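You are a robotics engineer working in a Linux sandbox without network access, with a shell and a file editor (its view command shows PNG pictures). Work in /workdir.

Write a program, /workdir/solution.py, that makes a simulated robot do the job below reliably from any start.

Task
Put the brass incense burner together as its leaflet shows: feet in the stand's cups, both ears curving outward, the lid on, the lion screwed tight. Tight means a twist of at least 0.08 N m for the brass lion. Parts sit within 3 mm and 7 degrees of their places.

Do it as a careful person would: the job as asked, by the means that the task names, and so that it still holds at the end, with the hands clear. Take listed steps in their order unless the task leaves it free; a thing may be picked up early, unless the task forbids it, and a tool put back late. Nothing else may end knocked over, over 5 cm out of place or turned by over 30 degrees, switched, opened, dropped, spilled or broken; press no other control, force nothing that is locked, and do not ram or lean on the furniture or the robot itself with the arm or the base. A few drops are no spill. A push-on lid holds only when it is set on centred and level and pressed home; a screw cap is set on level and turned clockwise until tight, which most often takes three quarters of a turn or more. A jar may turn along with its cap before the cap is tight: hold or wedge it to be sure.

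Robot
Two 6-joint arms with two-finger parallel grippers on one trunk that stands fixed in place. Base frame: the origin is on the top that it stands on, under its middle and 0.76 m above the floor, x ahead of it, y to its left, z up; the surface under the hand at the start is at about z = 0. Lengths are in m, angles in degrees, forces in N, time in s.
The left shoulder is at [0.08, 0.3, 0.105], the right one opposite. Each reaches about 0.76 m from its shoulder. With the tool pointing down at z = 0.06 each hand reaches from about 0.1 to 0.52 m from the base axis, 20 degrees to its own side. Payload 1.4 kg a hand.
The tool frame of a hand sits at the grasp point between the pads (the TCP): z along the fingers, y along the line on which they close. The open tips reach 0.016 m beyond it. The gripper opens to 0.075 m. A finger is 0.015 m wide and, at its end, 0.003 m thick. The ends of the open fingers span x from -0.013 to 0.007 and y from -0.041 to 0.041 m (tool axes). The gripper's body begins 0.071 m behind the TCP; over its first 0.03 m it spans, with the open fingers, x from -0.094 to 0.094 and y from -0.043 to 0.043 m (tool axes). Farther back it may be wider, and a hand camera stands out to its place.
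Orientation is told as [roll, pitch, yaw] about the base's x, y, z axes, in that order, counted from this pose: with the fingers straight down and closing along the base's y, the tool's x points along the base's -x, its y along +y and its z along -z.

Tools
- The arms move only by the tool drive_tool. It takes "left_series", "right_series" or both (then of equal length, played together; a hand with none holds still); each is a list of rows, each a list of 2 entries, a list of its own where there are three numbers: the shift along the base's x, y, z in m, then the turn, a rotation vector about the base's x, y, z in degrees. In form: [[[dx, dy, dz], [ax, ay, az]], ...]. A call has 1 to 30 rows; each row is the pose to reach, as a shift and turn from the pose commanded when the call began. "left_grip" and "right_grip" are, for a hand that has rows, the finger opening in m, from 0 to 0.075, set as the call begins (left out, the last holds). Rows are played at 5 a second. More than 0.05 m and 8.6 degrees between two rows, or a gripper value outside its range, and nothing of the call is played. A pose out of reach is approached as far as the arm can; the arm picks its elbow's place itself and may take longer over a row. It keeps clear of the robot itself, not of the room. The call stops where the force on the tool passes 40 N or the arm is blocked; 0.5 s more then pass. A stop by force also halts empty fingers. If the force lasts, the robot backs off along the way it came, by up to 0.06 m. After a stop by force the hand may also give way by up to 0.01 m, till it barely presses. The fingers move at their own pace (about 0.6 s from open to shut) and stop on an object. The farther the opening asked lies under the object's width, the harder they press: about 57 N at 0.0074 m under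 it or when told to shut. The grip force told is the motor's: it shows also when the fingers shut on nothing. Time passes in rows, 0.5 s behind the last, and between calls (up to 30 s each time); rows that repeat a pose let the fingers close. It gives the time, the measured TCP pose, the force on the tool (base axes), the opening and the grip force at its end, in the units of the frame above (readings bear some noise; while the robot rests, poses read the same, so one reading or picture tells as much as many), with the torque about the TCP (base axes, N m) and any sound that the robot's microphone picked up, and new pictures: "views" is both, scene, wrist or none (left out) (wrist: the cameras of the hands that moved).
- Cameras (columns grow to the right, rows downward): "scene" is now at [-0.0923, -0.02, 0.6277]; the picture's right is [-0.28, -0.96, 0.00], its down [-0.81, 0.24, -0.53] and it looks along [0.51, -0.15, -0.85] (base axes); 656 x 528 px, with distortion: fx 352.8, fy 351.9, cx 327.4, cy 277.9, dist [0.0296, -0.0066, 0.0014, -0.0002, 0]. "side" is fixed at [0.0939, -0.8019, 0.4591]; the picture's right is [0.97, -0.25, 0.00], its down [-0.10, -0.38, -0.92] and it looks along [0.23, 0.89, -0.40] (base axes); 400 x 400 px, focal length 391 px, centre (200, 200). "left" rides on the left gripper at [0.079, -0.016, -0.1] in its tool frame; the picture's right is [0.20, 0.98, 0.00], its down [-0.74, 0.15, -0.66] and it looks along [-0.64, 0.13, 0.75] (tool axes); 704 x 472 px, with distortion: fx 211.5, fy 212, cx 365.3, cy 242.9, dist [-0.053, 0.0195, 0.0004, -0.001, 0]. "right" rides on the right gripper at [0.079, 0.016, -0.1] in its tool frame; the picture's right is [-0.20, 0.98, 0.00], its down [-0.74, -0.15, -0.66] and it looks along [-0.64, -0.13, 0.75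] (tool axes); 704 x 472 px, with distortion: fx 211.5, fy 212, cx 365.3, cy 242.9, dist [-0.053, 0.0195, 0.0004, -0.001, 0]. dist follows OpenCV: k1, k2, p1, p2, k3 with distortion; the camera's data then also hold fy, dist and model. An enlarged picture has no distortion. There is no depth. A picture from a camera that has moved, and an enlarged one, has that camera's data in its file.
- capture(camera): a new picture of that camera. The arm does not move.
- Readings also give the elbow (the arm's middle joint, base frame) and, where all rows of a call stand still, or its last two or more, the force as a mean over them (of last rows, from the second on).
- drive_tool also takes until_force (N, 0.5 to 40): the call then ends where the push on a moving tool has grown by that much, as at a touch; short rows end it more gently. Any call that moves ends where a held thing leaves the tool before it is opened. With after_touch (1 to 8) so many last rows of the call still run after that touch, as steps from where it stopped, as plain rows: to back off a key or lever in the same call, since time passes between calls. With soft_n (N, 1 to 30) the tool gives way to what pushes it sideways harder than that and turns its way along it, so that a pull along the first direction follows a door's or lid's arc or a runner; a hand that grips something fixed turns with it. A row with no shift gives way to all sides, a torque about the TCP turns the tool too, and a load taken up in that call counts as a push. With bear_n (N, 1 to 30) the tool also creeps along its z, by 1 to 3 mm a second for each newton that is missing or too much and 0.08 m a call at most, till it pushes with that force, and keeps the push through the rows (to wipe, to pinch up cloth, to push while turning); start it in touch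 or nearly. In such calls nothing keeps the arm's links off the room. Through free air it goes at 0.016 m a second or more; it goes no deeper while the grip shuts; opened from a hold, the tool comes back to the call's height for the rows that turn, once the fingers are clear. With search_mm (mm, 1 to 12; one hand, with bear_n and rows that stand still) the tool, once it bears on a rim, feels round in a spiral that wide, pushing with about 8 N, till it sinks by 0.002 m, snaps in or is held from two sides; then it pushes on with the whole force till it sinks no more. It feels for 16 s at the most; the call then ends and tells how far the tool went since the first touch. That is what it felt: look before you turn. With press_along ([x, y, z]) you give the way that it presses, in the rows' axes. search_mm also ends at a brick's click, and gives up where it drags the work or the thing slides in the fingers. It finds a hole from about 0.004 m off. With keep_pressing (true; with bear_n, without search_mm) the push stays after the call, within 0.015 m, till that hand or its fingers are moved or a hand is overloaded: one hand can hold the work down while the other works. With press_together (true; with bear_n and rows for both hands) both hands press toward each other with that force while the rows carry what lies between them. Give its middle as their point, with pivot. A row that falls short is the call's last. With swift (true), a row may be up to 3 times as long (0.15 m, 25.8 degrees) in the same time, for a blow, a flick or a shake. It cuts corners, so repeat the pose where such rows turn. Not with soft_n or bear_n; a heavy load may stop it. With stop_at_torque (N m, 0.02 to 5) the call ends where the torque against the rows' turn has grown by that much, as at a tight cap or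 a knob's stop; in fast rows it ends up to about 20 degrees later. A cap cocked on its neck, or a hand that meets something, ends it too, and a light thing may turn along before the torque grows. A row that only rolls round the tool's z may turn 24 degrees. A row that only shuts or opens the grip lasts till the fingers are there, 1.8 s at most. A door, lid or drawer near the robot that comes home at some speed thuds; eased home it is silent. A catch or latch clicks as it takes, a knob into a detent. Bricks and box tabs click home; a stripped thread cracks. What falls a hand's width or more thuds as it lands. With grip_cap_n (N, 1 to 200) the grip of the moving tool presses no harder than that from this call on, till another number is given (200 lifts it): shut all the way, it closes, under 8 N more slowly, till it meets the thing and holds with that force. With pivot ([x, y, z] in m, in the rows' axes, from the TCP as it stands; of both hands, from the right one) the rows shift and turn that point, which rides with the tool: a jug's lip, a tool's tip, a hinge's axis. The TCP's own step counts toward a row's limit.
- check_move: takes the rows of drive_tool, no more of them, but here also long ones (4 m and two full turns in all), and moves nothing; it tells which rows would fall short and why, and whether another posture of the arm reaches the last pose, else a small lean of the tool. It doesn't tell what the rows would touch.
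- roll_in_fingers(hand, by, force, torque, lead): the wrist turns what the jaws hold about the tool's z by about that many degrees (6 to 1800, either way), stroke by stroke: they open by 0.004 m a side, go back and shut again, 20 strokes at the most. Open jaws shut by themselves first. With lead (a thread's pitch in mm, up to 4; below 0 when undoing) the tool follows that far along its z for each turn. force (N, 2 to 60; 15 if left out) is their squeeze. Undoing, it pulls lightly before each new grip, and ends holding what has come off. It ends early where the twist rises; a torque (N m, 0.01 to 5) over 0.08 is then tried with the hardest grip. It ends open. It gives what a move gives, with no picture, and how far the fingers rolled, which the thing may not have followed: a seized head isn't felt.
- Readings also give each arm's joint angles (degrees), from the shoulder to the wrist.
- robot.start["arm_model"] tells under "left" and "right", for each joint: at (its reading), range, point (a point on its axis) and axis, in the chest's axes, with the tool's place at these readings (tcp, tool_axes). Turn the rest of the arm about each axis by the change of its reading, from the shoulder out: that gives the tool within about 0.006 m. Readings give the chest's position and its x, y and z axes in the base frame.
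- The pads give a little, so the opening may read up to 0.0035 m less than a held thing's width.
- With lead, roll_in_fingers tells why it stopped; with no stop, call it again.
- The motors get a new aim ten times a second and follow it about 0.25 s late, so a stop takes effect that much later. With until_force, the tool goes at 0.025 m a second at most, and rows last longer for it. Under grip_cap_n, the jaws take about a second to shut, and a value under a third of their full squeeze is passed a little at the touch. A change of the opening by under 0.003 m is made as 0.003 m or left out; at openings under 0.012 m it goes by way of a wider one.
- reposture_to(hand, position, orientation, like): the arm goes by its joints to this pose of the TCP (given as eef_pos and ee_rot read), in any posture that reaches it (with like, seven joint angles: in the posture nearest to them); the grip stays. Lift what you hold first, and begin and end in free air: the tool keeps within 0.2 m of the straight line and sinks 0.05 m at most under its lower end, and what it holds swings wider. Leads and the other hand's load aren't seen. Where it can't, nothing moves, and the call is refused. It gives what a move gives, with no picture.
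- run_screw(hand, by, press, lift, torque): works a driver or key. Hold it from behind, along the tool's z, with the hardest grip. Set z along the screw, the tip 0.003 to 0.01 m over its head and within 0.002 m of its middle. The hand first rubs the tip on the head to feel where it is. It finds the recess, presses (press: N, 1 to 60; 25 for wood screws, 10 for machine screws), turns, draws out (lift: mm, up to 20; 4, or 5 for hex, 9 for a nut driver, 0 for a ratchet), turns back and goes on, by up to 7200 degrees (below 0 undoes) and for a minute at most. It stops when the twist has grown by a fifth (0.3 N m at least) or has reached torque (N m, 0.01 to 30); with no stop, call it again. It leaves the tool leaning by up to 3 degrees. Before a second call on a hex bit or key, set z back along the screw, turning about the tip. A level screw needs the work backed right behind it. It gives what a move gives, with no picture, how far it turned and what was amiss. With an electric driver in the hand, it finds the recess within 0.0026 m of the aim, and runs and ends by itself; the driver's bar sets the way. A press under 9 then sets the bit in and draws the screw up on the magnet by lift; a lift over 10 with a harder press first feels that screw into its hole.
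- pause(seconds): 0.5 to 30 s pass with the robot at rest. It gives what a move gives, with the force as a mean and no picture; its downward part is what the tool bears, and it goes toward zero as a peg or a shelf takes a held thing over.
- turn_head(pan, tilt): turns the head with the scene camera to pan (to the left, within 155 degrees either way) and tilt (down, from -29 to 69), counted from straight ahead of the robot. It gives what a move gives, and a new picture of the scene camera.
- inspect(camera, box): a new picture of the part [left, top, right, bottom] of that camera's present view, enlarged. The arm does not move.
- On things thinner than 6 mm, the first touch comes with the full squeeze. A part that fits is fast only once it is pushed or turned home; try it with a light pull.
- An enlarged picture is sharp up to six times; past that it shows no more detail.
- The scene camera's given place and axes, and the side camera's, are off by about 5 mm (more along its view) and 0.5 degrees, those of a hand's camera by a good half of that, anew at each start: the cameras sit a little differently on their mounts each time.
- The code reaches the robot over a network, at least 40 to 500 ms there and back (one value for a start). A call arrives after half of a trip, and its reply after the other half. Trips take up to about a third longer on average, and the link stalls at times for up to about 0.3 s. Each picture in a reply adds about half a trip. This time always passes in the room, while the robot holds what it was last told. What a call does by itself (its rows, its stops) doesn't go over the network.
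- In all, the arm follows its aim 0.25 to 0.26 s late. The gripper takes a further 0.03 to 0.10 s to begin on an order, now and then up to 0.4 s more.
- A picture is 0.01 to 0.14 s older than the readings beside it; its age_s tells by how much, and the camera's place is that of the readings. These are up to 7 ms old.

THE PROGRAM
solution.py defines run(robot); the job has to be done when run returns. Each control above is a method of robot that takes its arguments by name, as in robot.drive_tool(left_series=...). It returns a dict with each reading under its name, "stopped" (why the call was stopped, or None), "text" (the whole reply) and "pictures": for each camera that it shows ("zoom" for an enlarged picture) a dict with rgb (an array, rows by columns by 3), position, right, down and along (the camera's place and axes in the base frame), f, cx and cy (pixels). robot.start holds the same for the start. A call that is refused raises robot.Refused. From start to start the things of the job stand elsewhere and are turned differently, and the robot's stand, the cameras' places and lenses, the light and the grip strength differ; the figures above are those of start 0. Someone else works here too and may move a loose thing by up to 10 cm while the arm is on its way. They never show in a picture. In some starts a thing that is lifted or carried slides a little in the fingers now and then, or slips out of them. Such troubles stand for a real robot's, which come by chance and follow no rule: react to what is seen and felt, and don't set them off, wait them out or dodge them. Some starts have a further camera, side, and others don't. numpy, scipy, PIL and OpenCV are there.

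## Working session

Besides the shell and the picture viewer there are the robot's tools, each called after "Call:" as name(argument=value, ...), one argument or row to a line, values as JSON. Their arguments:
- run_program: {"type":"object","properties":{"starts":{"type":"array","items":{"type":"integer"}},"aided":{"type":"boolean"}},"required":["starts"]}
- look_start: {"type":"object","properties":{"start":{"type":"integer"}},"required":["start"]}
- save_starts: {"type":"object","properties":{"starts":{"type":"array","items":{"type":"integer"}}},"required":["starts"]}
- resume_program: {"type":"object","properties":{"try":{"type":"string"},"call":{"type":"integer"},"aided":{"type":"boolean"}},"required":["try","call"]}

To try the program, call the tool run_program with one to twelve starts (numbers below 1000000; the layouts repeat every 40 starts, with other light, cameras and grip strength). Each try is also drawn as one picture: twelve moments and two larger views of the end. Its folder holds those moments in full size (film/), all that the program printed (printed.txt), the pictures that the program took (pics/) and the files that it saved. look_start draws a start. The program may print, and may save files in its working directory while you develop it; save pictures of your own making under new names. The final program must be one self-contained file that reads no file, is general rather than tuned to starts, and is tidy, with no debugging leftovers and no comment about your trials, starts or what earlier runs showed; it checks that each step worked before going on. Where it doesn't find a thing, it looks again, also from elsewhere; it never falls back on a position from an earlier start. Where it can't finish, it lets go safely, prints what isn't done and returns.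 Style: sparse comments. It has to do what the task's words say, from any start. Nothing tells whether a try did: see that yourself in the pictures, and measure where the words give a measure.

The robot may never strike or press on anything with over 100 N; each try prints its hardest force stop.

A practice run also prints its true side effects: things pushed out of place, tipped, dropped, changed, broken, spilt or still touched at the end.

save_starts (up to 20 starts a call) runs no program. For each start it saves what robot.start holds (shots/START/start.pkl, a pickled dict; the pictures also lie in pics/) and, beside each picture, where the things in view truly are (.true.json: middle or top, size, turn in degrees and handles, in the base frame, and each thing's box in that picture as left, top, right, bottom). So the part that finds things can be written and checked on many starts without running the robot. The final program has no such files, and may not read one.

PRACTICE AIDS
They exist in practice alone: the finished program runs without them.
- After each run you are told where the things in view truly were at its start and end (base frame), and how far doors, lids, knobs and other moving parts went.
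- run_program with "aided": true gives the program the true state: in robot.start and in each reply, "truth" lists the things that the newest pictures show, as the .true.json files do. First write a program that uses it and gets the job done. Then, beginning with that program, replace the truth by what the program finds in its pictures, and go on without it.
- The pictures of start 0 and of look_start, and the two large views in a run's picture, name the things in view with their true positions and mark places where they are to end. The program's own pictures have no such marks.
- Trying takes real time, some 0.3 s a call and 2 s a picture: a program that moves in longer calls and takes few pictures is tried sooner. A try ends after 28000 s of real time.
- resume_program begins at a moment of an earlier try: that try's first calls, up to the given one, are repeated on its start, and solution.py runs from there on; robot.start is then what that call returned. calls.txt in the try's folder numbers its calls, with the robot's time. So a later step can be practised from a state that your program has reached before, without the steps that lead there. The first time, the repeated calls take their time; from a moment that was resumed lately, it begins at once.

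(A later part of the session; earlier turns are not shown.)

View /workdir/runs/046_start34/film.png

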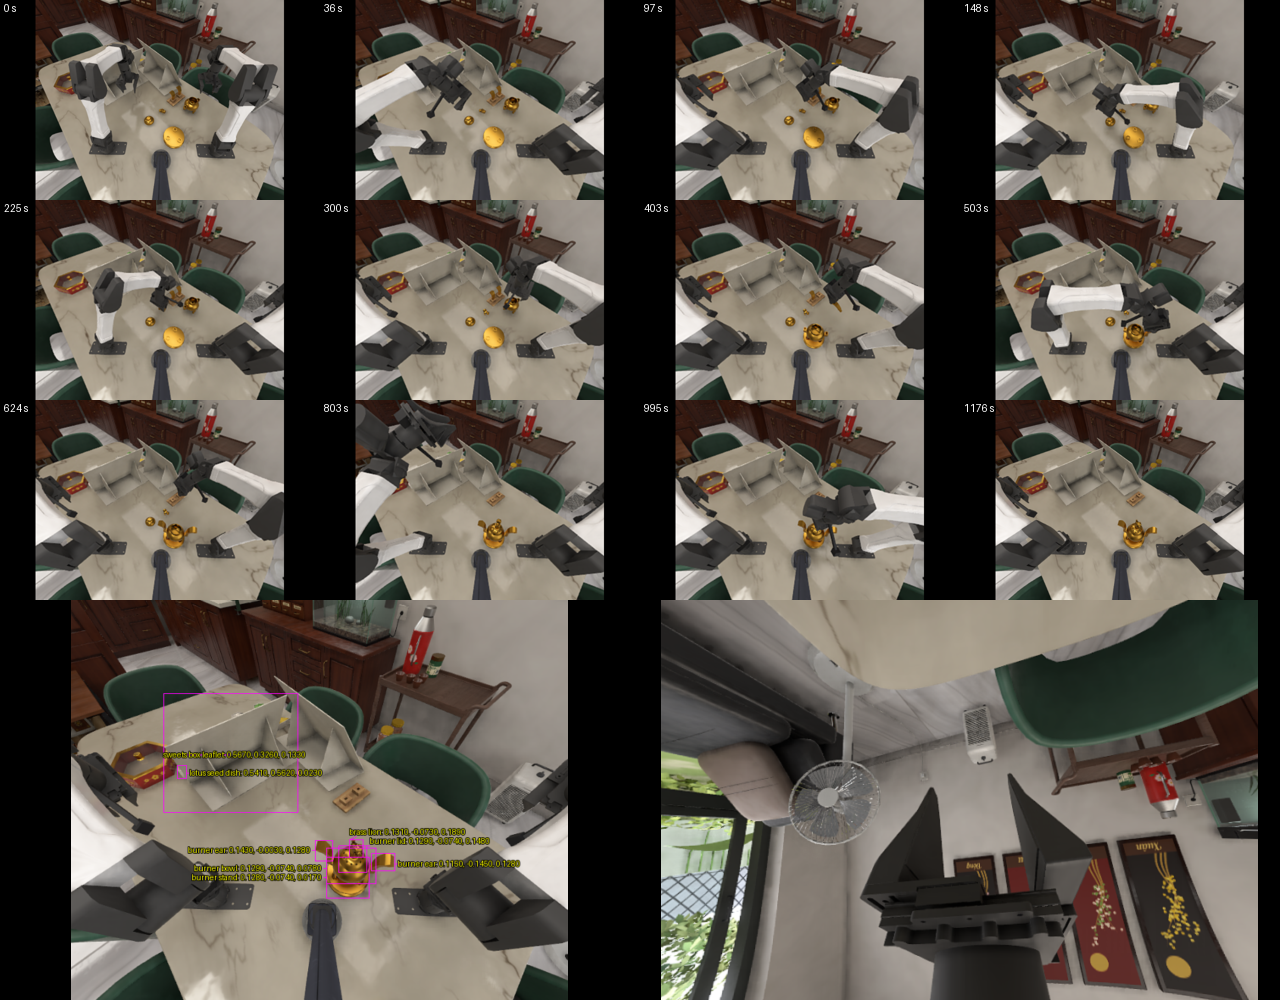

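```bash
cd /workdir/dev; cp final_a.py ../solution.py; ls; wc -l src/*; cat src/65_steps.py
```

```text
P.pkl
a.py
b.py
ba.py
c.py
cells.py
ck.py
cks
cp.py
ds.py
ds_006_start18.pkl
ds_006_start2.pkl
ds_006_start23.pkl
e1.py
e2.py
e3.py
e4.py
e5.py
e6.py
e7.py
e8.py
ed.py
em.py
exp
fg.py
final_a.py
hs.pkl
ims.pkl
jl.py
kin.py
lib.py
m0.png
m1.png
m2.png
m3.png
m4.png
mk.sh
mkd.sh
mke.sh
mont.py
o1.txt
o2.txt
p1.py
pm.py
src
src_bak1
src_bak2
src_bak3
src_bak4
src_bak5
src_v1
summ.py
t1.py
t10.py
t11.py
t12.py
t2.py
t20.py
t21.py
t22.py
t23.py
t24.py
t25.py
t26.py
t27.py
t3.py
t30.py
t31.py
t32.py
t33.py
t34.py
t35.py
t36.py
t37.py
t4.py
t40.py
t41.py
t42.py
t43.py
t44.py
t45.py
t5.py
t50.py
t51.py
t52.py
t53.py
t54.py
t55.py
t6.py
t60.py
t61.py
t62.py
t63.py
t64.py
t7.py
t70.py
t71.py
t72.py
t73.py
t74.py
t8.py
t9.py
t_kin.py
unused.py
util.py
v1.png
v2.png
    86 src/00_math.py
    76 src/10_kin.py
   108 src/20_mesh.py
    98 src/25_parts.py
   240 src/30_vision.py
    35 src/35_pictures.py
   120 src/37_search.py
   102 src/40_arm.py
   183 src/45_hand.py
   354 src/50_table.py
   189 src/55_paths.py
   129 src/60_plan.py
   276 src/65_steps.py
   188 src/70_handle.py
   157 src/80_screw.py
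   130 src/89_job.py
  2471 total


# ---------------------------------------------------------------- planning the assembly

AIR = np.array([pose(place, axes) for place in itertools.product((0.3, 0.21, 0.39), (0, -0.12, 0.12), (0.19, 0.28))
                for axes in Rotation.random(400, int(1000 * sum(place))).as_matrix()])
HANDOVER, SET_DOWN, AWKWARD = 3, 5, 11
# One part's turn: the seats that it may take, where they lie, and the things that are in the way by then.
Step = collections.namedtuple("Step", "part seats goals bodies")


class Planner(Cell):
    """Works out how each part gets to its seat: in one grip, by way of the other hand, or by way of the table."""

    def __init__(self, robot):
        super().__init__(robot)
        self.shunned = {part: np.zeros((2, len(grips_of(part.kind).hand))) for part in self.pieces}

    def on_the_table(self, places):
        """Which places lie well among the things that stand on the table, and so are safe from its edges."""
        things = [apply(body.T, body.shape.hull) for body in self.obstacles(self.leaflet)]
        walls = ConvexHull(np.vstack([*things, apply(self.leaflet.T, [0.21 * EX, -0.21 * EX])])[:, :2]).equations
        return (places @ walls[:, :2].T + walls[:, 2]).max(1) < -0.03

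    def spots(self, part, count=10):
        """Bare places on the table with room round them, well spread."""
        places = self.chart.places[::5, ::5].reshape(-1, 2)
        own = np.linalg.norm(self.chart.places - part.middle[:2], axis=2) < part.shape.radius + 0.01
        bare = cv2.blur((self.chart.bare | own).astype(np.float32), (41, 41))[::5, ::5].ravel() > 0.85
        others = np.vstack([apply(body.T, body.shape.sparse)[:, :2] for body in self.obstacles(part)])
        space = np.minimum(cKDTree(others).query(places)[0] - part.shape.radius,
                           np.linalg.norm(places - self.stand.T[:2, 3], axis=1) - 0.13)
        space[~bare | ~self.on_the_table(places) | (places[:, 0] < 0.13)] = 0
        chosen = []
        while len(chosen) < count and space.max() > 0.015:
            chosen.append((places[space.argmax()], space.max()))
            space[np.linalg.norm(places - chosen[-1][0], axis=1) < 0.06] = 0
        return chosen

    def stage(self, part, poses, bodies, costs=0):
        stage = Stage(self.arms, part, grips_of(part.kind), poses, bodies, costs)
        stage.costs += self.shunned[part][:, None]
        return stage

    def shun(self, part, move):
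        """Makes grips like one that has failed dearer."""
        alike = np.einsum("nij,ij->n", grips_of(part.kind).hand[:, :3, :3], move.grip.hand[:3, :3]) > 2.8
        costs = self.shunned[part][self.arms.index(move.arm)]
        costs[alike] = 2 * costs[alike] + 0.5

    def on_table(self, part, bodies):
        """The stage of being set down on a free spot, or None."""
        rests = RESTS[part.kind][:{"ear": 4, "lion": 3}.get(part.kind, 1 if part.T[2, 2] > 0 else 2)]
        stops = [(resting(part.kind, down, xy, yaw * DEG), SET_DOWN + max(0.05 - space, 0) / 0.02)
                 for xy, space in self.spots(part) for down in rests for yaw in range(0, 360, 24)]
        if stops:
            return self.stage(part, [T for T, _ in stops], bodies, [cost / 2 for _, cost in stops])

    def at_start(self, part, bodies):
        """The stage of being taken up, or of being in a hand already."""
        stage, arm = self.stage(part, [part.T], bodies), self.holder(part)
        if arm:
            stage.checked[0] = True
            stage.costs[:] = np.inf
            stage.costs[self.arms.index(arm), 0, nearest_grip(part.kind, inv(arm.hold))] = 0
        return stage

    def passing(self):
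        """What it costs to pass an ear between the hands, for each grip of the left and each grip of the right."""
        grips, left = grips_of("ear"), self.arms[0]
        low = apply(grips.hand, PAD[None])[:, 0, 2] < 0.032
        hands = np.stack([backed(grips.hand, way, 0) for way in (0, 0.04)], 1)
        kept = (left.balls[:, 3] > 0.01) | (np.arange(len(left.balls)) % 2 == 0)
        ours, theirs = (arm.gripper(hands, grips.opening[:, None])[:, :, kept] for arm in self.arms)
        radii = left.balls[kept, 3]
        radii[-1] += 0.015  # each camera needs a free view
        cramped, reach = np.full((2, len(low), len(low)), np.inf)
        for n in range(len(low)):
            m = np.flatnonzero(grips.width > 0.025 if low[n] else low & (grips.width[n] > 0.025))
            gap = apart(theirs[m], radii, ours[n], np.tile(radii, 2)).min(1)
            cramped[n, m] = np.where(gap > 0.01, np.maximum(0.022 - gap, 0) / 0.006, np.inf)
        for poses in np.split(AIR, 18):
            costs = Stage(self.arms, self.ears[0], grips, poses, [], poses[:, 2, 3], 0).costs
            for n, column in enumerate(costs[0].T):
                k = np.isfinite(column)
                reach[n] = np.minimum(reach[n], (column[k, None] + costs[1, k]).min(0, initial=np.inf))
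        return HANDOVER + np.array([reach + cramped, (reach + cramped).T])

    def at_goal(self, step):
        """The stage of being seated, at once (direct) or, for an ear, after passing from hand to hand."""
        stage = self.stage(step.part, step.goals, step.bodies)
        stage.direct = stage.costs
        if step.part.kind == "ear":
            stage.check(0)
            for _ in range(2):
                stage.passed = self.passing + (stage.costs[::-1] + stage.grips.cost)
                stage.costs = np.minimum(stage.direct, stage.passed.min(2)[:, None])
        return stage

    def can_meet(self, hands):
        """Tells whether the two hands can have these poses, and each can come and go past the other."""
        ways = []
        for arm, hand in zip(self.arms, hands):
            q, back = arm.joints_for(hand), arm.joints_for(backed(hand, APPROACH, 0))
            if min(arm.chain.room(q), arm.chain.room(back)) < 2 * DEG:
                return False
            path = np.array([q, *between(back, arm.rest, 16)])
            ways.append(arm.bulk(path, np.array([arm.true(q) for q in path]), 0.05))
        radii, links = self.arms[0].radii, slice(-len(LINK_BALLS), None)
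        return all(apart(one[0, links], radii[links], two[0], radii) > 0.02
                   and apart(one[1:], radii, two[0], radii).min() > 0.015 for one, two in (ways, ways[::-1]))

    def meeting(self, part, a, n, m):
        """A pose in the air at which arm a can pass a part from grip n to the other arm's grip m, or None."""
        grips = some(grips_of(part.kind), [m, n] if a else [n, m])
        air = Stage(self.arms, part, grips, AIR, self.obstacles(part), AIR[:, 2, 3], 0)
        for _ in range(150):
            total = air.costs[0, :, 0] + air.costs[1, :, 1]
            k = total.argmin()
            if np.isinf(total[k]):
                break
            if not air.checked[k]:
                air.check(k)
                continue
            if self.can_meet(AIR[k] @ grips.hand):
                return AIR[k]
            air.costs[0, k] = np.inf

    def estimate(self, step, detour=np.inf):
        """The cost of a step, given a flat price for going by way of the table."""
        end = self.at_goal(step)
        cost = np.inf if step.part.T is None else cheapest([self.at_start(step.part, step.bodies), end])[0]
        return min(cost, detour + min(end.direct.min(), detour))

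    def straight(self, step):
        """The best move toward a part's seat that does not set it down, or None."""
        start, end = self.at_start(step.part, step.bodies), self.at_goal(step)
        for _ in range(20):
            cost, a, n, k = cheapest([start, end])
            move = Move(cost, self.arms[a], some(start.grips, n), step.goals[k], step.seats[k])
            if np.isinf(cost) or end.costs[a, k, n] == end.direct[a, k, n]:
                return move if np.isfinite(cost) else None
            m = end.passed[a, n].argmin()
            place = self.meeting(step.part, a, n, m)
            if place is not None:
                return move._replace(target=place, seat=None, taken=some(start.grips, m))
            end.passed[a, n, m] = np.inf
            end.costs[a, k, n] = min(end.direct[a, k, n], end.passed[a, n].min())

    def detour(self, step):
        """The best move that sets a part down where it is easier to seat from when its turn comes, or None."""
        start = self.at_start(step.part, self.obstacles(step.part))
        table, end = self.on_table(step.part, [*start.bodies, *step.bodies]), self.at_goal(step)
        for stages in ([start, table, end], [start, table, table, end]) if table else ():
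            cost, a, n, k = cheapest(stages)
            if np.isfinite(cost):
                return Move(cost, self.arms[a], some(start.grips, n), table.poses[k])

    def rehearse(self, order):
        """The steps of seating parts in this order, given as pairs of a part and its seats."""
        then, steps = {}, []
        for part, seats in order:
            carrier = then.get(self.carrier_of(part), self.carrier_of(part))
            bodies = [*self.obstacles(part, *then), *then.values()]
            steps.append(Step(part, seats, [carrier.T @ seat for seat in seats], bodies))
            then[part] = Body(steps[-1].goals[0], part.shape)
        return steps

    def schedule(self):
        """The steps that are left, with the bowl turned and the ears shared out in the easiest way."""
        def urgency(ear):
            return self.loose(ear), ear.T is None

        ears = sorted((ear for ear in self.ears if not ear.home), key=urgency)
        turns = list(itertools.permutations(ears)) if len(set(map(urgency, ears))) == 1 else [ears]
        sockets = [seat for seat in SEATS["ear"] if not any(ear.home and ear.seat is seat for ear in self.ears)]
        bowls = [[]] if self.bowl.home else [[(self.bowl, [seat])] for seat in SEATS["bowl"]]
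        options = [bowl + [(ear, [seat]) for ear, seat in zip(turn, seats)]
                   for bowl in bowls for turn in turns for seats in itertools.permutations(sockets)]
        best = min(options, key=lambda order: len(options) > 1 and sum(
            self.estimate(step, 14) for step in self.rehearse(order)))
        return self.rehearse(best + [(part, SEATS[part.kind]) for part in (self.lid, self.lion) if not part.home])

    def choose(self, steps):
        """The next part to move and how, if there is a way. One that the growing burner would shut in goes first."""
        due, *later = steps
        for step in steps:
            arm = self.holder(step.part)
            if arm and arm.misses > 2:
                return step.part, self.put_away(step.part)
            if arm and step is not due:
                return step.part, self.detour(step) or self.put_away(step.part)
        for step in later if self.loose(due.part) else []:
            part = step.part
            if part.sure and part.detours < 2 and np.linalg.norm(part.middle[:2] - self.stand.T[:2, 3]) < 0.2:
                cost = self.estimate(step)
                move = self.detour(step) if cost > AWKWARD else None
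                if move and move.cost < cost:
                    return part, move
        moves = [self.straight(due)]
        if due.part.detours < 6 and (not moves[0] or moves[0].cost > AWKWARD):
            moves.append(self.detour(due))
        if not any(moves):
            return self.make_room(due.part)
        return due.part, min(filter(None, moves), key=first)

    def put_away(self, part):
        """The best move that sets a part down on any free spot, if need be just as it hangs in the hand."""
        start, arm = self.at_start(part, self.obstacles(part)), self.holder(part)
        table = self.on_table(part, start.bodies)
        cost, a, n, k = cheapest([start, table]) if table else NO_WAY
        if np.isfinite(cost):
            return Move(cost, self.arms[a], some(start.grips, n), table.poses[k])
        for xy, _ in self.spots(part) if arm else []:
            q = arm.eased(heading_pose([*xy, 0.08], arm.bearing(xy), 15 * DEG))
            if not np.isnan(q).any():
                centres, radii = arm.volume([q], OPEN)
                lowest = (centres[0, :, 2] - radii).min()
                return Move(0, arm, arm.grip, shifted(arm.true(q) @ arm.hold, (0.005 - lowest) * EZ))

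    def make_room(self, part):
        """For a part that cannot get to its seat: moves a loose neighbour away, or else the part itself."""
        others = [p for p in self.pieces if p is not part and p.sure and self.loose(p) and not p.detours
                  and np.linalg.norm(p.middle - part.middle) < 0.14 and not self.holder(part)]
        for mover in [*sorted(others, key=lambda p: np.linalg.norm(p.middle - part.middle)), part]:
            if move := self.put_away(mover):
                return mover, move
        return part, None

    def righting(self):
        """A move that takes the toppled bowl by the neck and lifts it till it hangs, or None."""
        bowl = self.bowl
        start = self.at_start(bowl, self.obstacles(bowl))
        start.check(0)
        hands = bowl.T @ start.grips.hand
        slopes = np.abs(hands[:, 2, 1])
        costs = np.where(slopes < 0.55, start.costs[:, 0] + 15 * slopes, np.inf)
        hanging = [*apply(bowl.T, 0.035 * EZ)[:2], apply(bowl.T, bowl.shape.hull)[:, 2].min() + 0.125]
        for a, n in sorted(np.argwhere(np.isfinite(costs)), key=lambda index: costs[tuple(index)]):
            for angle in sorted(range(-48, 49, 12), key=abs):
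                T = pivoted(hands[n], angle * DEG)
                T = shifted(T, hanging - apply(T, PAD))
                if T[2, 2] < -0.65 and np.isfinite(self.arms[a].strain(self.arms[a].joints_for(T))):
                    return Move(costs[a, n], self.arms[a], some(start.grips, n), T)

    def shoving(self, part):
        """The best way to push a part toward open table with the shut fingertips: arm, pose of the hand and push."""
        bodies, cloud, options = self.obstacles(part), apply(part.T, part.shape.sparse), []
        itself, cramped = [Body(part.T, part.shape)], distance(bodies, cloud[None], 0, 0.06)[0]
        for way in (rot(EZ * turn * DEG) @ EX for turn in range(0, 360, 20)):
            space = distance(bodies, cloud + np.multiply.outer([0.015, 0.03, 0.05], way)[:, None], 0, 0.06)
            end = part.middle + 0.05 * way
            if space.min() < min(cramped, 0.004) or not self.on_the_table(end[None, :2])[0]:
                continue
            tip = [*(part.middle + way * (((cloud - part.middle) @ way).min() - 0.012))[:2], 0.008]
            appeal = 100 * space[-1] - 20 * np.linalg.norm(end[:2] - [0.27, np.sign(end[1]) * 0.15])
            for arm in self.arms:
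                hands = np.array([heading_pose(tip, arm.bearing(tip) + swing * DEG, tilt * DEG) @ turned(roll)
                                  @ pose(-FINGERTIP) for swing in range(-80, 81, 20) for tilt in range(5, 66, 15)
                                  for roll in (-60, 0, 60)])
                ways = np.stack([backed(hands, APPROACH), backed(hands, 0.025), hands,
                                 shifted(hands, 0.03 * way), shifted(hands, 0.06 * way)], 1)
                strain = arm.strain(arm.chain.ik(ways)).max(1)
                ways, strain = ways[np.isfinite(strain)], strain[np.isfinite(strain)]
                if len(ways):
                    centres = arm.bulk(arm.chain.ik(ways), ways, 0.002)
                    spare = np.min([distance(bodies, centres, arm.radii, 0.012).min(1),
                                    distance(itself, centres[:, :3], arm.radii, 0.012).min(1),
                                    (centres[..., 2] - arm.radii).min((1, 2)) + 0.004], 0)
                    scores = np.where(spare > 0.003, appeal - strain + 300 * spare, -np.inf)
                    options.append((scores.max(), arm, ways[scores.argmax(), 2], 0.06 * way))
        score, *shove = max(options, key=first, default=[-np.inf])
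        if np.isinf(score):
            raise Trouble(f"there is no way to move the {part.kind}")
        return shove
```

```bash
cd /workdir/dev; cat src/60_plan.py src/89_job.py
```

```text
# ---------------------------------------------------------------- choosing grips

# A grip's fields hold one grip or a whole stack of them.
Grip = collections.namedtuple("Grip", "hand width opening cost")
# A move ends on a seat, or in the other hand with the grip taken, or else on the table.
Move = collections.namedtuple("Move", "cost arm grip target seat taken", defaults=(None, None))
NO_WAY = np.inf, 0, 0, 0
# How far the fingers may point up a part's own axis: as a rule, and at the most.
STEEPNESS = {"bowl": (-0.6, 0.45), "lid": (-0.4, 0.8), "lion": (0.2, 0.6), "ear": (0.8, 0.8)}


def pinches(kind):
    """Where a part can be pinched: spot, closing axis, width, opening, how far up the pads it goes, cost."""
    if kind == "ear":
        flats = ((0, 9, 0), (1.1, 25, 7.4), (5.1, 40, 23.5), (13.2, 52.5, 42))
        return [((18, 0, 58), EY, 30, 50, 7, 0), ((20.5, 0, 56.8), EY, 30, 50, 10.5, 0.6),
                ((0, 0, 9), EY, 18, 40, 9, 1),
                *(((x, 0, z), rot(EY * lean * DEG) @ EX, 11, 36, 10, 1) for x, z, lean in flats)]
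    rings = {"bowl": [(98.5, 58, 75, 7, 0)], "lid": [(38, 21.6, 44, 8.5, 0), (7.5, 68, 75, 10, 4)],
             "lion": [(9.5, 23, 56, 10, 0.8), (4, 23, 56, 7.5, 0), (4, 23, 36, 10, 1.5)]}
    found = [((0, 0, height), rot(EZ * turn * DEG) @ EX, *rest)
             for height, *rest in rings[kind] for turn in range(0, 180, 12)]
    if kind == "lion":
        found += [((0, -5, 23.5), (0, -0.02, 1), 47, 64, 9, 2), ((0, 0, 31), EY, 41, 58, 9, 7),
                  ((0, -6, 35.5), EX, 24, 40, 8, 3)]
    return found


@functools.cache
def grips_of(kind):
    """The poses, in a part's frame, at which the fingers shut on it at a pinch and nowhere else."""
    cloud, found = thinned(SHAPES[kind].cloud, SHAPES[kind].radius / 18), []
    for spot, axis, width, opening, depth, cost in pinches(kind):
        for y, tilt in itertools.product((unit(axis), -unit(axis)), range(-180, 180, 8)):
            z = rot(y * tilt * DEG) @ unit(y * y[2] - EZ)
            usual, steepest = STEEPNESS[kind]
            if z[2] > steepest:
                continue
            axes = np.c_[np.cross(y, z), y, z]
            hand = pose((spot - axes @ [1, 0, depth]) * MM, axes)
            x, side, deep = apply(inv(hand), cloud).T / MM
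            far, inner, _ = finger_section(deep)
            jut = np.where((deep < 16) & (x < 6.3) & (x > far), np.abs(side) - inner - width / 2, 0).max()
            if jut < {"ear": 3 if width == 11 else 1.3, "lion": 1.9}.get(kind, 1.3) and deep.min() > -50:
                odd = 5 * (z[2] > usual) + 3 * (kind == "bowl" and axes[2, 0] > 0.25)
                found.append((hand, width * MM, opening * MM, cost + odd + max(jut - 1.3, 0)))
    return Grip(*map(np.array, zip(*found)))


def some(grips, index):
    return Grip(*(field[index] for field in grips))


def nearest_grip(kind, hand):
    hands = grips_of(kind).hand
    return int(np.argmin(np.linalg.norm(apply(hands, PAD + 0.02 * np.eye(3)) - apply(hand, PAD + 0.02 * np.eye(3)),
                                        axis=2).sum(1)))


def crowding(spare):
    return (np.maximum(0.012 - spare, 0) / 0.005) ** 2


class Stage:
    """Poses of a part, and what it costs each arm to take it up or set it down there with each grip."""

    def __init__(self, arms, part, grips, poses, bodies, costs=0, lift=0.5):
        self.arms, self.part, self.grips, self.bodies, self.lift = arms, part, grips, bodies, lift
        self.poses, self.checked = np.array(poses), np.zeros(len(poses), bool)
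        self.costs = np.full((len(arms), len(poses), len(grips.hand)), np.inf)
        self.spare = np.full(self.costs.shape, 0.015)
        k, n = np.nonzero(self.poses[:, 2, :3] @ grips.hand[:, :3, 2].T < 0.2)
        hands = self.poses[k] @ grips.hand[n]
        ways = [hands, backed(hands, APPROACH, lift), shifted(hands, HOVER * EZ)][:3 if lift else 2]
        for a, arm in enumerate(arms):
            self.costs[a, k, n] = np.max([arm.strain(arm.rough_joints(T)) for T in ways], 0)
        self.costs += np.reshape(costs, (-1, 1))

    def narrow(self, index, spare):
        spare = np.minimum(self.spare[index], spare)
        self.costs[index] += np.where(spare > 0.002, crowding(spare) - crowding(self.spare[index]), np.inf)
        self.spare[index] = spare

    def check(self, k):
        """Adds the cost of coming near things at one pose; that of the table and the part holds for all like it."""
        self.checked[k] = True
        itself = [Body(self.poses[k], self.part.shape)]
        alike = np.flatnonzero(np.abs(self.poses[:, 2] - self.poses[k, 2]).max(1) < 1e-4)
        for a, arm in enumerate(self.arms):
            n = np.flatnonzero(np.isfinite(self.costs[a, k]))
            hands, openings = self.poses[k] @ self.grips.hand[n], self.grips.opening[n]
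            here, anywhere = np.full((2, len(n)), 0.015)
            for back, up in ((0, 0), (0.015, 0), (0.035, 0), (APPROACH, 0), (0, HOVER if self.lift else 0)):
                live = np.minimum(here, anywhere) > 0.002
                T = shifted(backed(hands[live], back, self.lift), up * EZ)
                centres = arm.bulk(np.nan_to_num(arm.chain.ik(T)), T, openings[live])
                here[live] = np.minimum(here[live], distance(self.bodies, centres, arm.radii, 0.02) - 0.1 * (back + up))
                if not up:
                    heights = centres[..., 2] - arm.radii + 0.01 * (arm.radii < 0.003) * (centres[..., 2] > 0.003)
                    anywhere[live] = np.min([anywhere[live], heights.min(1),
                                             4 * distance(itself, centres, arm.radii, 0.004)], 0)
            self.narrow((a, k, n), here)
            self.narrow((a, alike[:, None], n), anywhere)


def cheapest(stages):
    """The cheapest way through these stages: its cost, and its first leg's arm, grip and end pose by number."""
    grips = stages[0].grips
    for checks_left in range(100, -1, -1):
        costs = [np.where(stage.checked[:, None] | (checks_left > 0), stage.costs, np.inf) for stage in stages]
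        ahead, choices = np.zeros(len(stages[-1].poses)), []
        for here, there in reversed(list(zip(costs, costs[1:]))):
            arrive = there + ahead[:, None]
            total = np.hstack(here + arrive.min(1)[:, None] + grips.cost)
            ahead = total.min(1)
            choices.insert(0, (total.argmin(1), arrive.argmin(1)))
        visits, holds = [int(ahead.argmin())], []
        if np.isinf(ahead[visits[0]]):
            break
        for hold, onward in choices:
            holds.append(divmod(hold[visits[-1]], len(grips.hand)))
            visits.append(int(onward[holds[-1]]))
        unchecked = [(stage, k) for stage, k in zip(stages, visits) if not stage.checked[k]]
        if not unchecked:
            return ahead[visits[0]], *holds[0], visits[1]
        Stage.check(*min(unchecked, key=lambda visit: len(visit[0].poses)))
    return NO_WAY


# ---------------------------------------------------------------- the job

ATTEMPTS = 20


class Job(Screwing):
    """Takes one step at a time from what the cameras show, and starts afresh after any trouble."""

    def undone(self):
        left = [f"the {part.kind} is not in its place" for part in self.pieces if not part.home]
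        return left if self.tight else [*left, "the lion is not screwed tight"]

    def survey(self):
        self.park(*self.arms)
        self.overview()
        if not self.stand.sure:
            self.search([self.stand])
        if not self.stand.sure:
            raise Trouble("the stand is not to be found")
        for arm in self.arms:
            if arm.misses % 3 == 2 and not arm.held:
                arm.forget()
        if not all(arm.calibrated for arm in self.arms):
            for arm in self.arms:
                if not arm.calibrated:
                    self.calibrate(arm)
                    self.park(arm)
            self.search([part for part in self.parts if not part.sure])

    def deliver(self, move):
        if move.seat is not None:
            self.seat(move.arm, move.seat)
        elif move.taken:
            self.hand_over(move.arm, move.target, move.taken)
        else:
            self.put_down(move.arm, move.target)

    def advance(self):
        """Makes the next move of the assembly."""
        steps = self.schedule()
        due = steps[0].part
        if not due.sure:
            if due.astray or due.T is None:
                self.search([due])
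            if not due.sure:
                due.astray = True
                raise Trouble(f"the {due.kind} is not to be found")
        toppled = not self.bowl.home and not self.holder(self.bowl) and self.bowl.T[2, 2] < 0.96
        part, move = (self.bowl, self.righting()) if toppled else self.choose(steps)
        if not move:
            return self.shove(part, *self.shoving(part))
        try:
            if toppled:
                return self.stand_up(move.arm, move.grip, move.target)
            if not move.arm.held:
                self.pick(move.arm, part, move.grip)
                if not move.arm.held or np.linalg.norm(offset(inv(move.arm.hold), move.grip.hand)[3:]) > 7 * DEG:
                    return
            self.deliver(move)
        except Trouble as trouble:
            if not isinstance(trouble, Moved):
                self.shun(part, move)
            raise

    def lose(self, arm):
        """Takes a load that is no longer held to have fallen, into its seat if it was just over it."""
        arm.expect()
        part, arm.held, arm.weight = arm.held, None, 0
        part.sure, part.astray, part.last_place = False, True, part.middle
        seat, miss = self.nearest_seat(part, part.T)
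        part.T = None
        if np.linalg.norm(miss[:3]) < 0.03:
            part.carrier, part.seat, part.T = self.carrier_of(part), seat, self.carrier_of(part).T @ seat

    def withdraw(self):
        """Frees the hands from whatever they were at. A load stays in the hand unless it is in its seat."""
        for arm in sorted(self.arms, key=lambda arm: bool(arm.held)):
            arm.play([arm.q + arm.lead(arm.q)] * 4)
            if arm.held and (arm.gap < 0.5 * arm.grip.width or self.sunk(arm)):
                self.lose(arm)
            if not arm.held:
                arm.set_grip(arm.opening)
            if np.abs(arm.q - arm.parking).max() > 5 * DEG:
                self.back_off(arm)
                with contextlib.suppress(Blocked):
                    self.park(arm)

    def work(self):
        self.survey()
        for _ in range(30):
            if not self.undone():
                return
            if all(part.home for part in self.pieces):
                self.screw()
            else:
                self.tight = False
                self.advance()
            if not any(arm.held for arm in self.arms):
                self.survey()

    def let_go(self):
        self.withdraw()
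        for arm in self.arms:
            if arm.held:
                self.put_down(arm, self.put_away(arm.held).target)
                self.park(arm)


def run(robot):
    job = Job(robot)
    for arm in job.arms:
        with contextlib.suppress(Trouble, robot.Refused):
            arm.follow([arm.tucked(0), arm.parking])
    for attempt in range(ATTEMPTS):
        try:
            if attempt:
                job.withdraw()
            job.work()
            break
        except Exception as trouble:
            print("Trying again:", trouble)
    for _ in range(3 if job.undone() else 0):
        try:
            job.let_go()
            break
        except Exception as trouble:
            print("Cannot let go yet:", trouble)
    print("Not done: " + "; ".join(job.undone()) if job.undone() else "The burner is assembled.")
```

```bash
cd /workdir/dev; cat src/70_handle.py src/80_screw.py
```

```text
# ---------------------------------------------------------------- taking and setting down

# How deep each part goes into its seat, its weight, the grip on it, and the height of the end that goes in first.
DEPTH = {"bowl": 0.008, "ear": 0.017, "lid": 0.007, "lion": 0.0045}
WEIGHT = {"bowl": 4.0, "ear": 0.7, "lid": 0.8, "lion": 0.7}
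SQUEEZE = {"bowl": 40, "ear": 200, "lid": 25, "lion": 25}
TIP = {"bowl": 0, "ear": -0.017, "lid": 0, "lion": 0}


def rocked(T, angle):
    """Poses that rock a part about its own x and y."""
    turns = np.arange(9) * np.pi / 4 if angle else [0]
    return [T @ pose(axes=rot(angle * np.array([np.sin(t), np.sin(2 * t), 0]))) for t in turns]


class Hands(Planner):
    """Takes parts up, passes them on and sets them down."""

    def beside(self, part):
        """A part, and what is near enough to be measured with it."""
        if part.carrier or part is self.stand:
            return [part, *(p for p in self.burner() if p is not part)]
        in_block = self.loose(part) and self.block.sure and np.linalg.norm(self.block.middle - part.middle) < 0.07
        return [part, self.block] if in_block else [part]

    def approach(self, arm, part, grip, lift=0.5):
        """Brings the open fingers to just short of a grip, by sight."""
        self.travel(arm, arm.joints_for(backed(part.T @ grip.hand, APPROACH, lift)), grip.opening)
        self.look(arm, self.beside(part), [part] if part.carrier else None)
        if self.loose(part):
            self.glance(arm)
        self.slide(arm, backed(part.T @ grip.hand, 0.025, lift))
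        self.look(arm, self.beside(part), [part] if part.carrier else None)

    def grasp(self, arm, part, grip, squeeze=None):
        arm.settle(self.slide(arm, part.T @ grip.hand, 0.004), PAD, 1.2 * MM, 4)
        if np.linalg.norm(apply(arm.true(arm.q), PAD) - apply(part.T @ grip.hand, PAD)) > 6 * MM:
            raise Trouble(f"the fingers do not get to the {part.kind}")
        arm.set_grip(0, grip_cap_n=squeeze or SQUEEZE[part.kind])
        if not -0.005 < arm.gap - grip.width < 0.004:
            raise Trouble(f"the fingers missed the {part.kind}")
        part.unseat()
        part.astray = False
        arm.held, arm.hold, arm.grip = part, inv(grip.hand), grip
        arm.weight, arm.weight_at = WEIGHT[part.kind], apply(arm.hold, part.shape.middle)

    def release(self, arm):
        arm.expect()
        arm.held, arm.weight = None, 0
        arm.play([arm.q + arm.lead(arm.q)] * 2)
        arm.set_grip(arm.opening)
        self.back_off(arm)

    def carry(self, arm, poses):
        """Leads the load through some poses."""
        path = [arm.joints_for(T @ inv(arm.hold)) for T in poses]
        if (arm.chain.room(np.array(path)) < -DEG).any():
            raise Trouble("a pose is out of reach")
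        arm.follow(path, learn=False)

    def draw_out(self, arm, ear, block):
        """Works an ear up out of its socket in small steps, and rocks it if it sticks there."""
        upright = pose(ear.T[:3, 3], rot(EZ * yaw_of(ear.T)))
        for rock in (0, 2.5 * DEG, 5 * DEG):
            for height in np.arange(0, 0.034, 0.003):
                tenon = shifted(upright, (height - 0.01) * EZ)
                self.carry(arm, [T @ pose(0.01 * EZ) for T in rocked(tenon, rock)])
                lifted = offset(arm.true(arm.q) @ arm.hold, upright)[2]
                if lifted > 0.021 or height - lifted > 0.014:
                    break
            with contextlib.suppress(Trouble):
                self.look(arm, block, grip=doubt(1.5, 1.5, 3, 3))
                if offset(ear.T, upright)[2] > 0.016:
                    return
            self.slide(arm, upright @ inv(arm.hold), 0.003, learn=False)
        self.release(arm)
        raise Trouble("the ear sticks in its socket")

    def pick(self, arm, part, grip):
        self.approach(arm, part, grip)
        if part.carrier and part.sit():
            return self.back_off(arm)
        block, end = [p for p in self.beside(part) if p is self.block], shifted(part.T @ grip.hand, HOVER * EZ)
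        self.grasp(arm, part, grip)
        if part.kind == "ear" and part.T[2, 2] > 0.9:
            self.draw_out(arm, part, block)
        self.slide(arm, end, 0.004, learn=False)
        self.look(arm, [], grip=doubt(1.5, 1.5, 3, 3))

    def stand_up(self, arm, grip, hanging):
        """Lifts the toppled bowl in so light a grip that it swings upright."""
        self.approach(arm, self.bowl, grip)
        self.grasp(arm, self.bowl, grip, 12)
        self.slide(arm, hanging, 0.004, learn=False)
        arm.set_grip(0, grip_cap_n=SQUEEZE["bowl"])
        arm.hold = max((pivoted(np.eye(4), angle * DEG) @ arm.hold for angle in range(0, 360, 3)),
                       key=lambda hold: (hanging @ hold)[2, 2])
        arm.weight_at = apply(arm.hold, self.bowl.shape.middle)
        self.look(arm, [], grip=doubt(2, 2, 6, 6))

    def shove(self, part, arm, hand, push):
        grip = Grip(inv(part.T) @ hand, 0, 0.002, 0)
        self.approach(arm, part, grip)
        start = shifted(hand, (part.T @ grip.hand - hand)[:3, 3] * [1, 1, 0])
        arm.settle(self.slide(arm, start, 0.004), FINGERTIP, 1.5 * MM, 3)
        self.slide(arm, shifted(start, push), 0.004, learn=False)
        part.T, part.sure, part.astray, part.last_place = None, False, True, part.middle + push
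        self.back_off(arm)

    def hand_over(self, giver, place, grip):
        part, taker = giver.held, self.other(giver)
        self.travel(giver, giver.joints_for(place @ inv(giver.hold)))
        self.look(giver, [])
        self.approach(taker, part, grip, 0)
        self.grasp(taker, part, grip)
        self.release(giver)
        self.park(giver)
        self.look(taker, [], grip=doubt(1.5, 1.5, 3, 3))

    def put_down(self, arm, place):
        part = arm.held
        self.travel(arm, arm.joints_for(shifted(place, HOVER * EZ) @ inv(arm.hold)))
        for height in (0.012, 0.004):
            if arm.misses < 3:
                self.look(arm, [])
            self.slide(arm, shifted(place, height * EZ) @ inv(arm.hold), 0.004)
        self.slide(arm, shifted(place, -0.003 * EZ) @ inv(arm.hold), 0.002, learn=False)
        self.release(arm)
        part.T, part.sure = place, False
        part.detours += 1

    def watch(self, arm, carrier):
        """Measures the load against its carrier."""
        self.look(arm, self.beside(carrier), [arm.held, carrier])

    def sunk(self, arm):
        """Tells whether an arm's load has gone down into a seat."""
        miss = self.nearest_seat(arm.held, arm.true(arm.q) @ arm.hold)[1]
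        return np.hypot(*miss[:2]) < 3 * MM and abs(miss[2]) < 2.2 * MM and np.linalg.norm(miss[3:5]) < 8 * DEG

    def align(self, arm, carrier, seat, height):
        """Holds the load this high over its seat, by sight."""
        part, tip = arm.held, TIP[arm.held.kind] * EZ
        for _ in range(5):
            self.watch(arm, carrier)
            goal = shifted(carrier.T @ seat, height * EZ)
            miss, turn = apply(goal, tip) - apply(part.T, tip), np.linalg.norm(offset(goal, part.T)[3:])
            if np.hypot(*miss[:2]) < 0.8 * MM and abs(miss[2]) < 2 * MM and turn < 1.5 * DEG or self.sunk(arm):
                return
            if np.linalg.norm(miss) > 3 * MM:
                self.slide(arm, goal @ inv(arm.hold))
            arm.settle(arm.joints_for(goal @ inv(arm.hold)), apply(arm.hold, tip), 0.6 * MM, 4)

    def lower(self, arm, carrier, seat, drift):
        """Lowers the load into its seat, against a drift that is expected on the way. Tells whether it went in."""
        part, depth, goal, left = arm.held, DEPTH[arm.held.kind], shifted(carrier.T @ seat, -drift), np.inf
        for height in (*np.arange(depth, 0, -0.004), 0, -0.002, -0.004):
            path = self.line(arm, shifted(goal, height * EZ) @ inv(arm.hold), 0.002)
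            before, left = left, offset(arm.true(arm.q) @ arm.hold, goal)[2]
            lag = 6 * MM if left < depth + 2.5 * MM else 12 * MM
            if not path or left > max(depth - 2 * MM, height + lag, before - 1.5 * MM):
                break
            arm.follow(path, learn=False)
        for rock in (2 * DEG, 4 * DEG, 0):
            self.watch(arm, carrier)
            left = offset(part.T, carrier.T @ seat)[2]
            if left < 1.5 * MM or part is not self.lion and left > depth - 2.5 * MM or not rock:
                return left < 1.5 * MM
            self.carry(arm, rocked(shifted(carrier.T @ seat, -0.004 * EZ), rock))

    def seat(self, arm, seat):
        part, carrier, drift = arm.held, self.carrier_of(arm.held), np.zeros(3)
        self.travel(arm, arm.joints_for(shifted(carrier.T @ seat, HOVER * EZ) @ inv(arm.hold)))
        for _ in range(5):
            self.align(arm, carrier, seat, DEPTH[part.kind] + 0.005)
            if self.lower(arm, carrier, seat, drift):
                break
            miss = apply(part.T - carrier.T @ seat, TIP[part.kind] * EZ)
            drift[:2] = np.clip(drift + 0.6 * miss, -2.5 * MM, 2.5 * MM)[:2]
        else:
            raise Trouble(f"the {part.kind} does not go into its place")
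        part.carrier, part.seat = carrier, seat
        self.release(arm)
        self.look(arm, self.beside(part), [part, carrier])
        if not part.sit():
            raise Trouble(f"the {part.kind} did not stay in its place")


# ---------------------------------------------------------------- screwing the lion on

Sweep = collections.namedtuple("Sweep", "arm tilt low high entry")
SWING_GAP = 0.06
# How far off the lion's length the fingers may shut. Past the first angle they nudge its snout, so only clockwise.
WINDOWS = np.radians([24, 38, 55, 70])
VENT_ANGLE = 30 * DEG
# Squeeze and downward push. Under the firm push the lid turns along only at about twice the twist asked for.
LIGHT, FIRM = (20, 4), (35, 13)


def vent_phase(views, lid, blockers):
    """How the lid is turned, told by its ring of dark vents and so only within their spacing."""
    turn, total = np.arange(0, 360, 2) * DEG, 0
    ring = np.c_[np.cos(turn), np.sin(turn), np.ones_like(turn)]
    points, normals = apply(lid.T, ring * [0.0232, 0.0232, 0.0233]), ring * [0.66, 0.66, 0.75] @ lid.T[:3, :3].T
    for view in views:
        facing = (unit(view.T[:3, 3] - points) * normals).sum(1) > 0.25
        seen = facing & ~view.hidden(points + 1.5 * MM * normals, blockers)
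        bright = np.log(cv2.remap(view.smooth(2).max(2), view.project(points)[None].astype(np.float32), None,
                                  cv2.INTER_LINEAR)[0] + 8)
        dark = np.clip(np.minimum(np.roll(bright, 4), np.roll(bright, -4)) - bright, 0, 0.5)
        total += (dark * seen * np.exp(2j * np.pi * (turn + yaw_of(lid.T)) / VENT_ANGLE)).sum()
    return np.angle(total) / (2 * np.pi) * VENT_ANGLE


class Screwing(Hands):
    """The wrists cannot point straight down at the lion, so a leaning hand swings round it stroke by stroke."""

    def __init__(self, robot):
        super().__init__(robot)
        self.tight, self.heading, self.visited = False, 0, []

    def round_lion(self, heading, tilt):
        """The hand's pose with the lion's base between the fingertips."""
        height = self.lion.seat[2, 3] + 0.007
        return heading_pose(apply(self.lid.T, height * EZ), heading, tilt) @ pose(-np.array([1, 0, 10]) * MM)

    def sweeps(self):
        """The ranges of heading through which a hand can swing round the lion."""
        bodies, found = self.obstacles(self.lion, self.lid), []
        for arm, tilt in itertools.product(self.arms, np.radians([23, 30, 37, 44, 51, 58])):
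            headings = arm.bearing(self.lion.middle) + np.radians(np.arange(-96, 97, 3))
            free = []
            for back in (0, APPROACH):
                path = np.array([arm.joints_for(backed(self.round_lion(h, tilt), back)) for h in headings])
                fine = np.isfinite(arm.strain(path))
                if fine.any():
                    fine[fine] = self.clearance(arm, path[fine], SWING_GAP, bodies) > 0.004
                free.append(fine)
            for run in np.split(np.arange(len(headings)), np.flatnonzero(np.diff(free[0])) + 1):
                entries = headings[run[free[0][run] & free[1][run]]]
                if len(entries):
                    found.append(Sweep(arm, tilt, headings[run[0]], headings[run[-1]], entries[len(entries) // 2]))
        return found

    def stroke_room(self, sweep, window):
        """How long a stroke can be that begins where the fingers pass the lion's snout and tail."""
        off = wrap(sweep.high + np.pi / 2 - yaw_of(self.lion.T), np.pi)
        return sweep.high - sweep.low - (0 if -window <= off <= WINDOWS[0] else (off - WINDOWS[0]) % np.pi)

    def next_sweep(self, sweeps, present):
        for window in WINDOWS:
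            rooms = {sweep: room for sweep in sweeps if (room := self.stroke_room(sweep, window)) > 14 * DEG}
            if rooms:
                best = max(rooms, key=lambda s: min(rooms[s], 40 * DEG) + 0.3 * (s.high - s.low))
                return present if present in rooms else best, window
        raise Trouble("no hand can turn the lion")

    def watch_lion(self, arm):
        """Measures the lion on the lid. Returns how it is turned against the vents."""
        lion = self.lion
        views = self.look(arm, [self.lid, lion, self.bowl, *self.ears], [self.lid, lion])
        self.visited.append(self.heading)
        blockers, results = [*self.placed(), *self.screens()], []
        for turns in ((0, 15, -15), range(30, 345, 15)):
            for turn in turns:
                lion.expect(self.lid.T @ lion.seat @ turned(turn), doubt(0.4, 0.7, 0.5, 30))
                support = fit(views, [lion], [lion], blockers, (3, 2, 1.2, 0.8))
                results.append((support.get((views[0], lion), 0), lion.T))
            lion.support, lion.T = max(results, key=first)
            if lion.support > 0.5:
                break
        if lion.support < 0.3 or not lion.sit():
            raise Trouble("the lion has left its thread")
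        return yaw_of(lion.T) - vent_phase(views, self.lid, blockers)

    def swing(self, sweep, end, **options):
        headings = between(self.heading, end, int(abs(end - self.heading) / (4 * DEG)) + 1)
        path = [sweep.arm.joints_for(self.round_lion(heading, sweep.tilt)) for heading in headings]
        if (sweep.arm.chain.room(np.array(path)) < -DEG).any():
            raise Trouble("a pose is out of reach")
        sweep.arm.follow(path, **options)
        self.heading = end

    def swing_open(self, sweep, end):
        """Swings the open fingers to a heading, and stops to look where they have not been before."""
        for heading in between(self.heading, end, int(abs(end - self.heading) / (40 * DEG)) + 1)[:-1]:
            if min(abs(heading - other) for other in self.visited) > 25 * DEG:
                self.swing(sweep, heading)
                self.watch_lion(sweep.arm)
        self.swing(sweep, end)
        return self.watch_lion(sweep.arm)

    def enter(self, sweep):
        arm, self.heading, self.visited = sweep.arm, sweep.entry, []
        self.travel(arm, arm.joints_for(backed(self.round_lion(sweep.entry, sweep.tilt), APPROACH)), SWING_GAP)
        for way in (0.025, 0):
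            self.watch_lion(arm)
            self.slide(arm, backed(self.round_lion(sweep.entry, sweep.tilt), way))
        self.swing_open(sweep, sweep.low)

    def leave(self, sweep):
        self.swing(sweep, sweep.entry)
        self.back_off(sweep.arm)
        self.park(sweep.arm)

    def stroke(self, sweep, angle, squeeze, push):
        """Grips the lion, turns it clockwise while pushing down, and lets go."""
        arm, start = sweep.arm, self.heading
        arm.settle(arm.joints_for(self.round_lion(start, sweep.tilt)), PAD, 0.8 * MM, 4)
        arm.set_grip(0, grip_cap_n=squeeze)
        if not 0.018 < arm.gap < 0.042:
            raise Trouble("the fingers missed the lion")
        arm.play([arm.q + arm.lead(arm.q, force) for force in between(0, push, 3)])
        self.swing(sweep, start - angle, push=push)
        arm.set_grip(SWING_GAP)
        self.lion.T = nudge(self.lion.T, np.r_[0, 0, 0, -angle * EZ])
        self.lion.seat = self.lion.seat @ turned(-angle / DEG)

    def screw(self):
        """Turns the lion down till, pressed firmly, it twice takes the lid along instead of turning on it."""
        sweeps, sweep, firm, held_fast = self.sweeps(), None, False, 0
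        for _ in range(70):
            best, window = self.next_sweep(sweeps, sweep)
            if best is not sweep:
                if sweep:
                    self.leave(sweep)
                self.enter(best)
            sweep, room = best, max(self.stroke_room(best, window), 0)
            before = self.swing_open(sweep, sweep.low + room)
            gap = self.lion.seat[2, 3] - KNOB_TOP * MM
            firm = firm or gap < 0.8 * MM
            angle = min(room, 47 * DEG) if firm else room
            self.stroke(sweep, angle, *(FIRM if firm else LIGHT))
            dragged = abs(wrap(self.watch_lion(sweep.arm) - before, VENT_ANGLE)) < 4.5 * DEG
            if abs(wrap(angle - 2 * DEG, VENT_ANGLE)) > 9 * DEG and angle > 10 * DEG and window == WINDOWS[0]:
                held_fast = held_fast + 1 if dragged and firm else 0
                firm = firm or dragged
            if held_fast == 2:
                self.tight = gap < 1.5 * MM
                break
        self.leave(sweep)
        if not self.tight:
            raise Trouble("the lion does not run down its thread")
```

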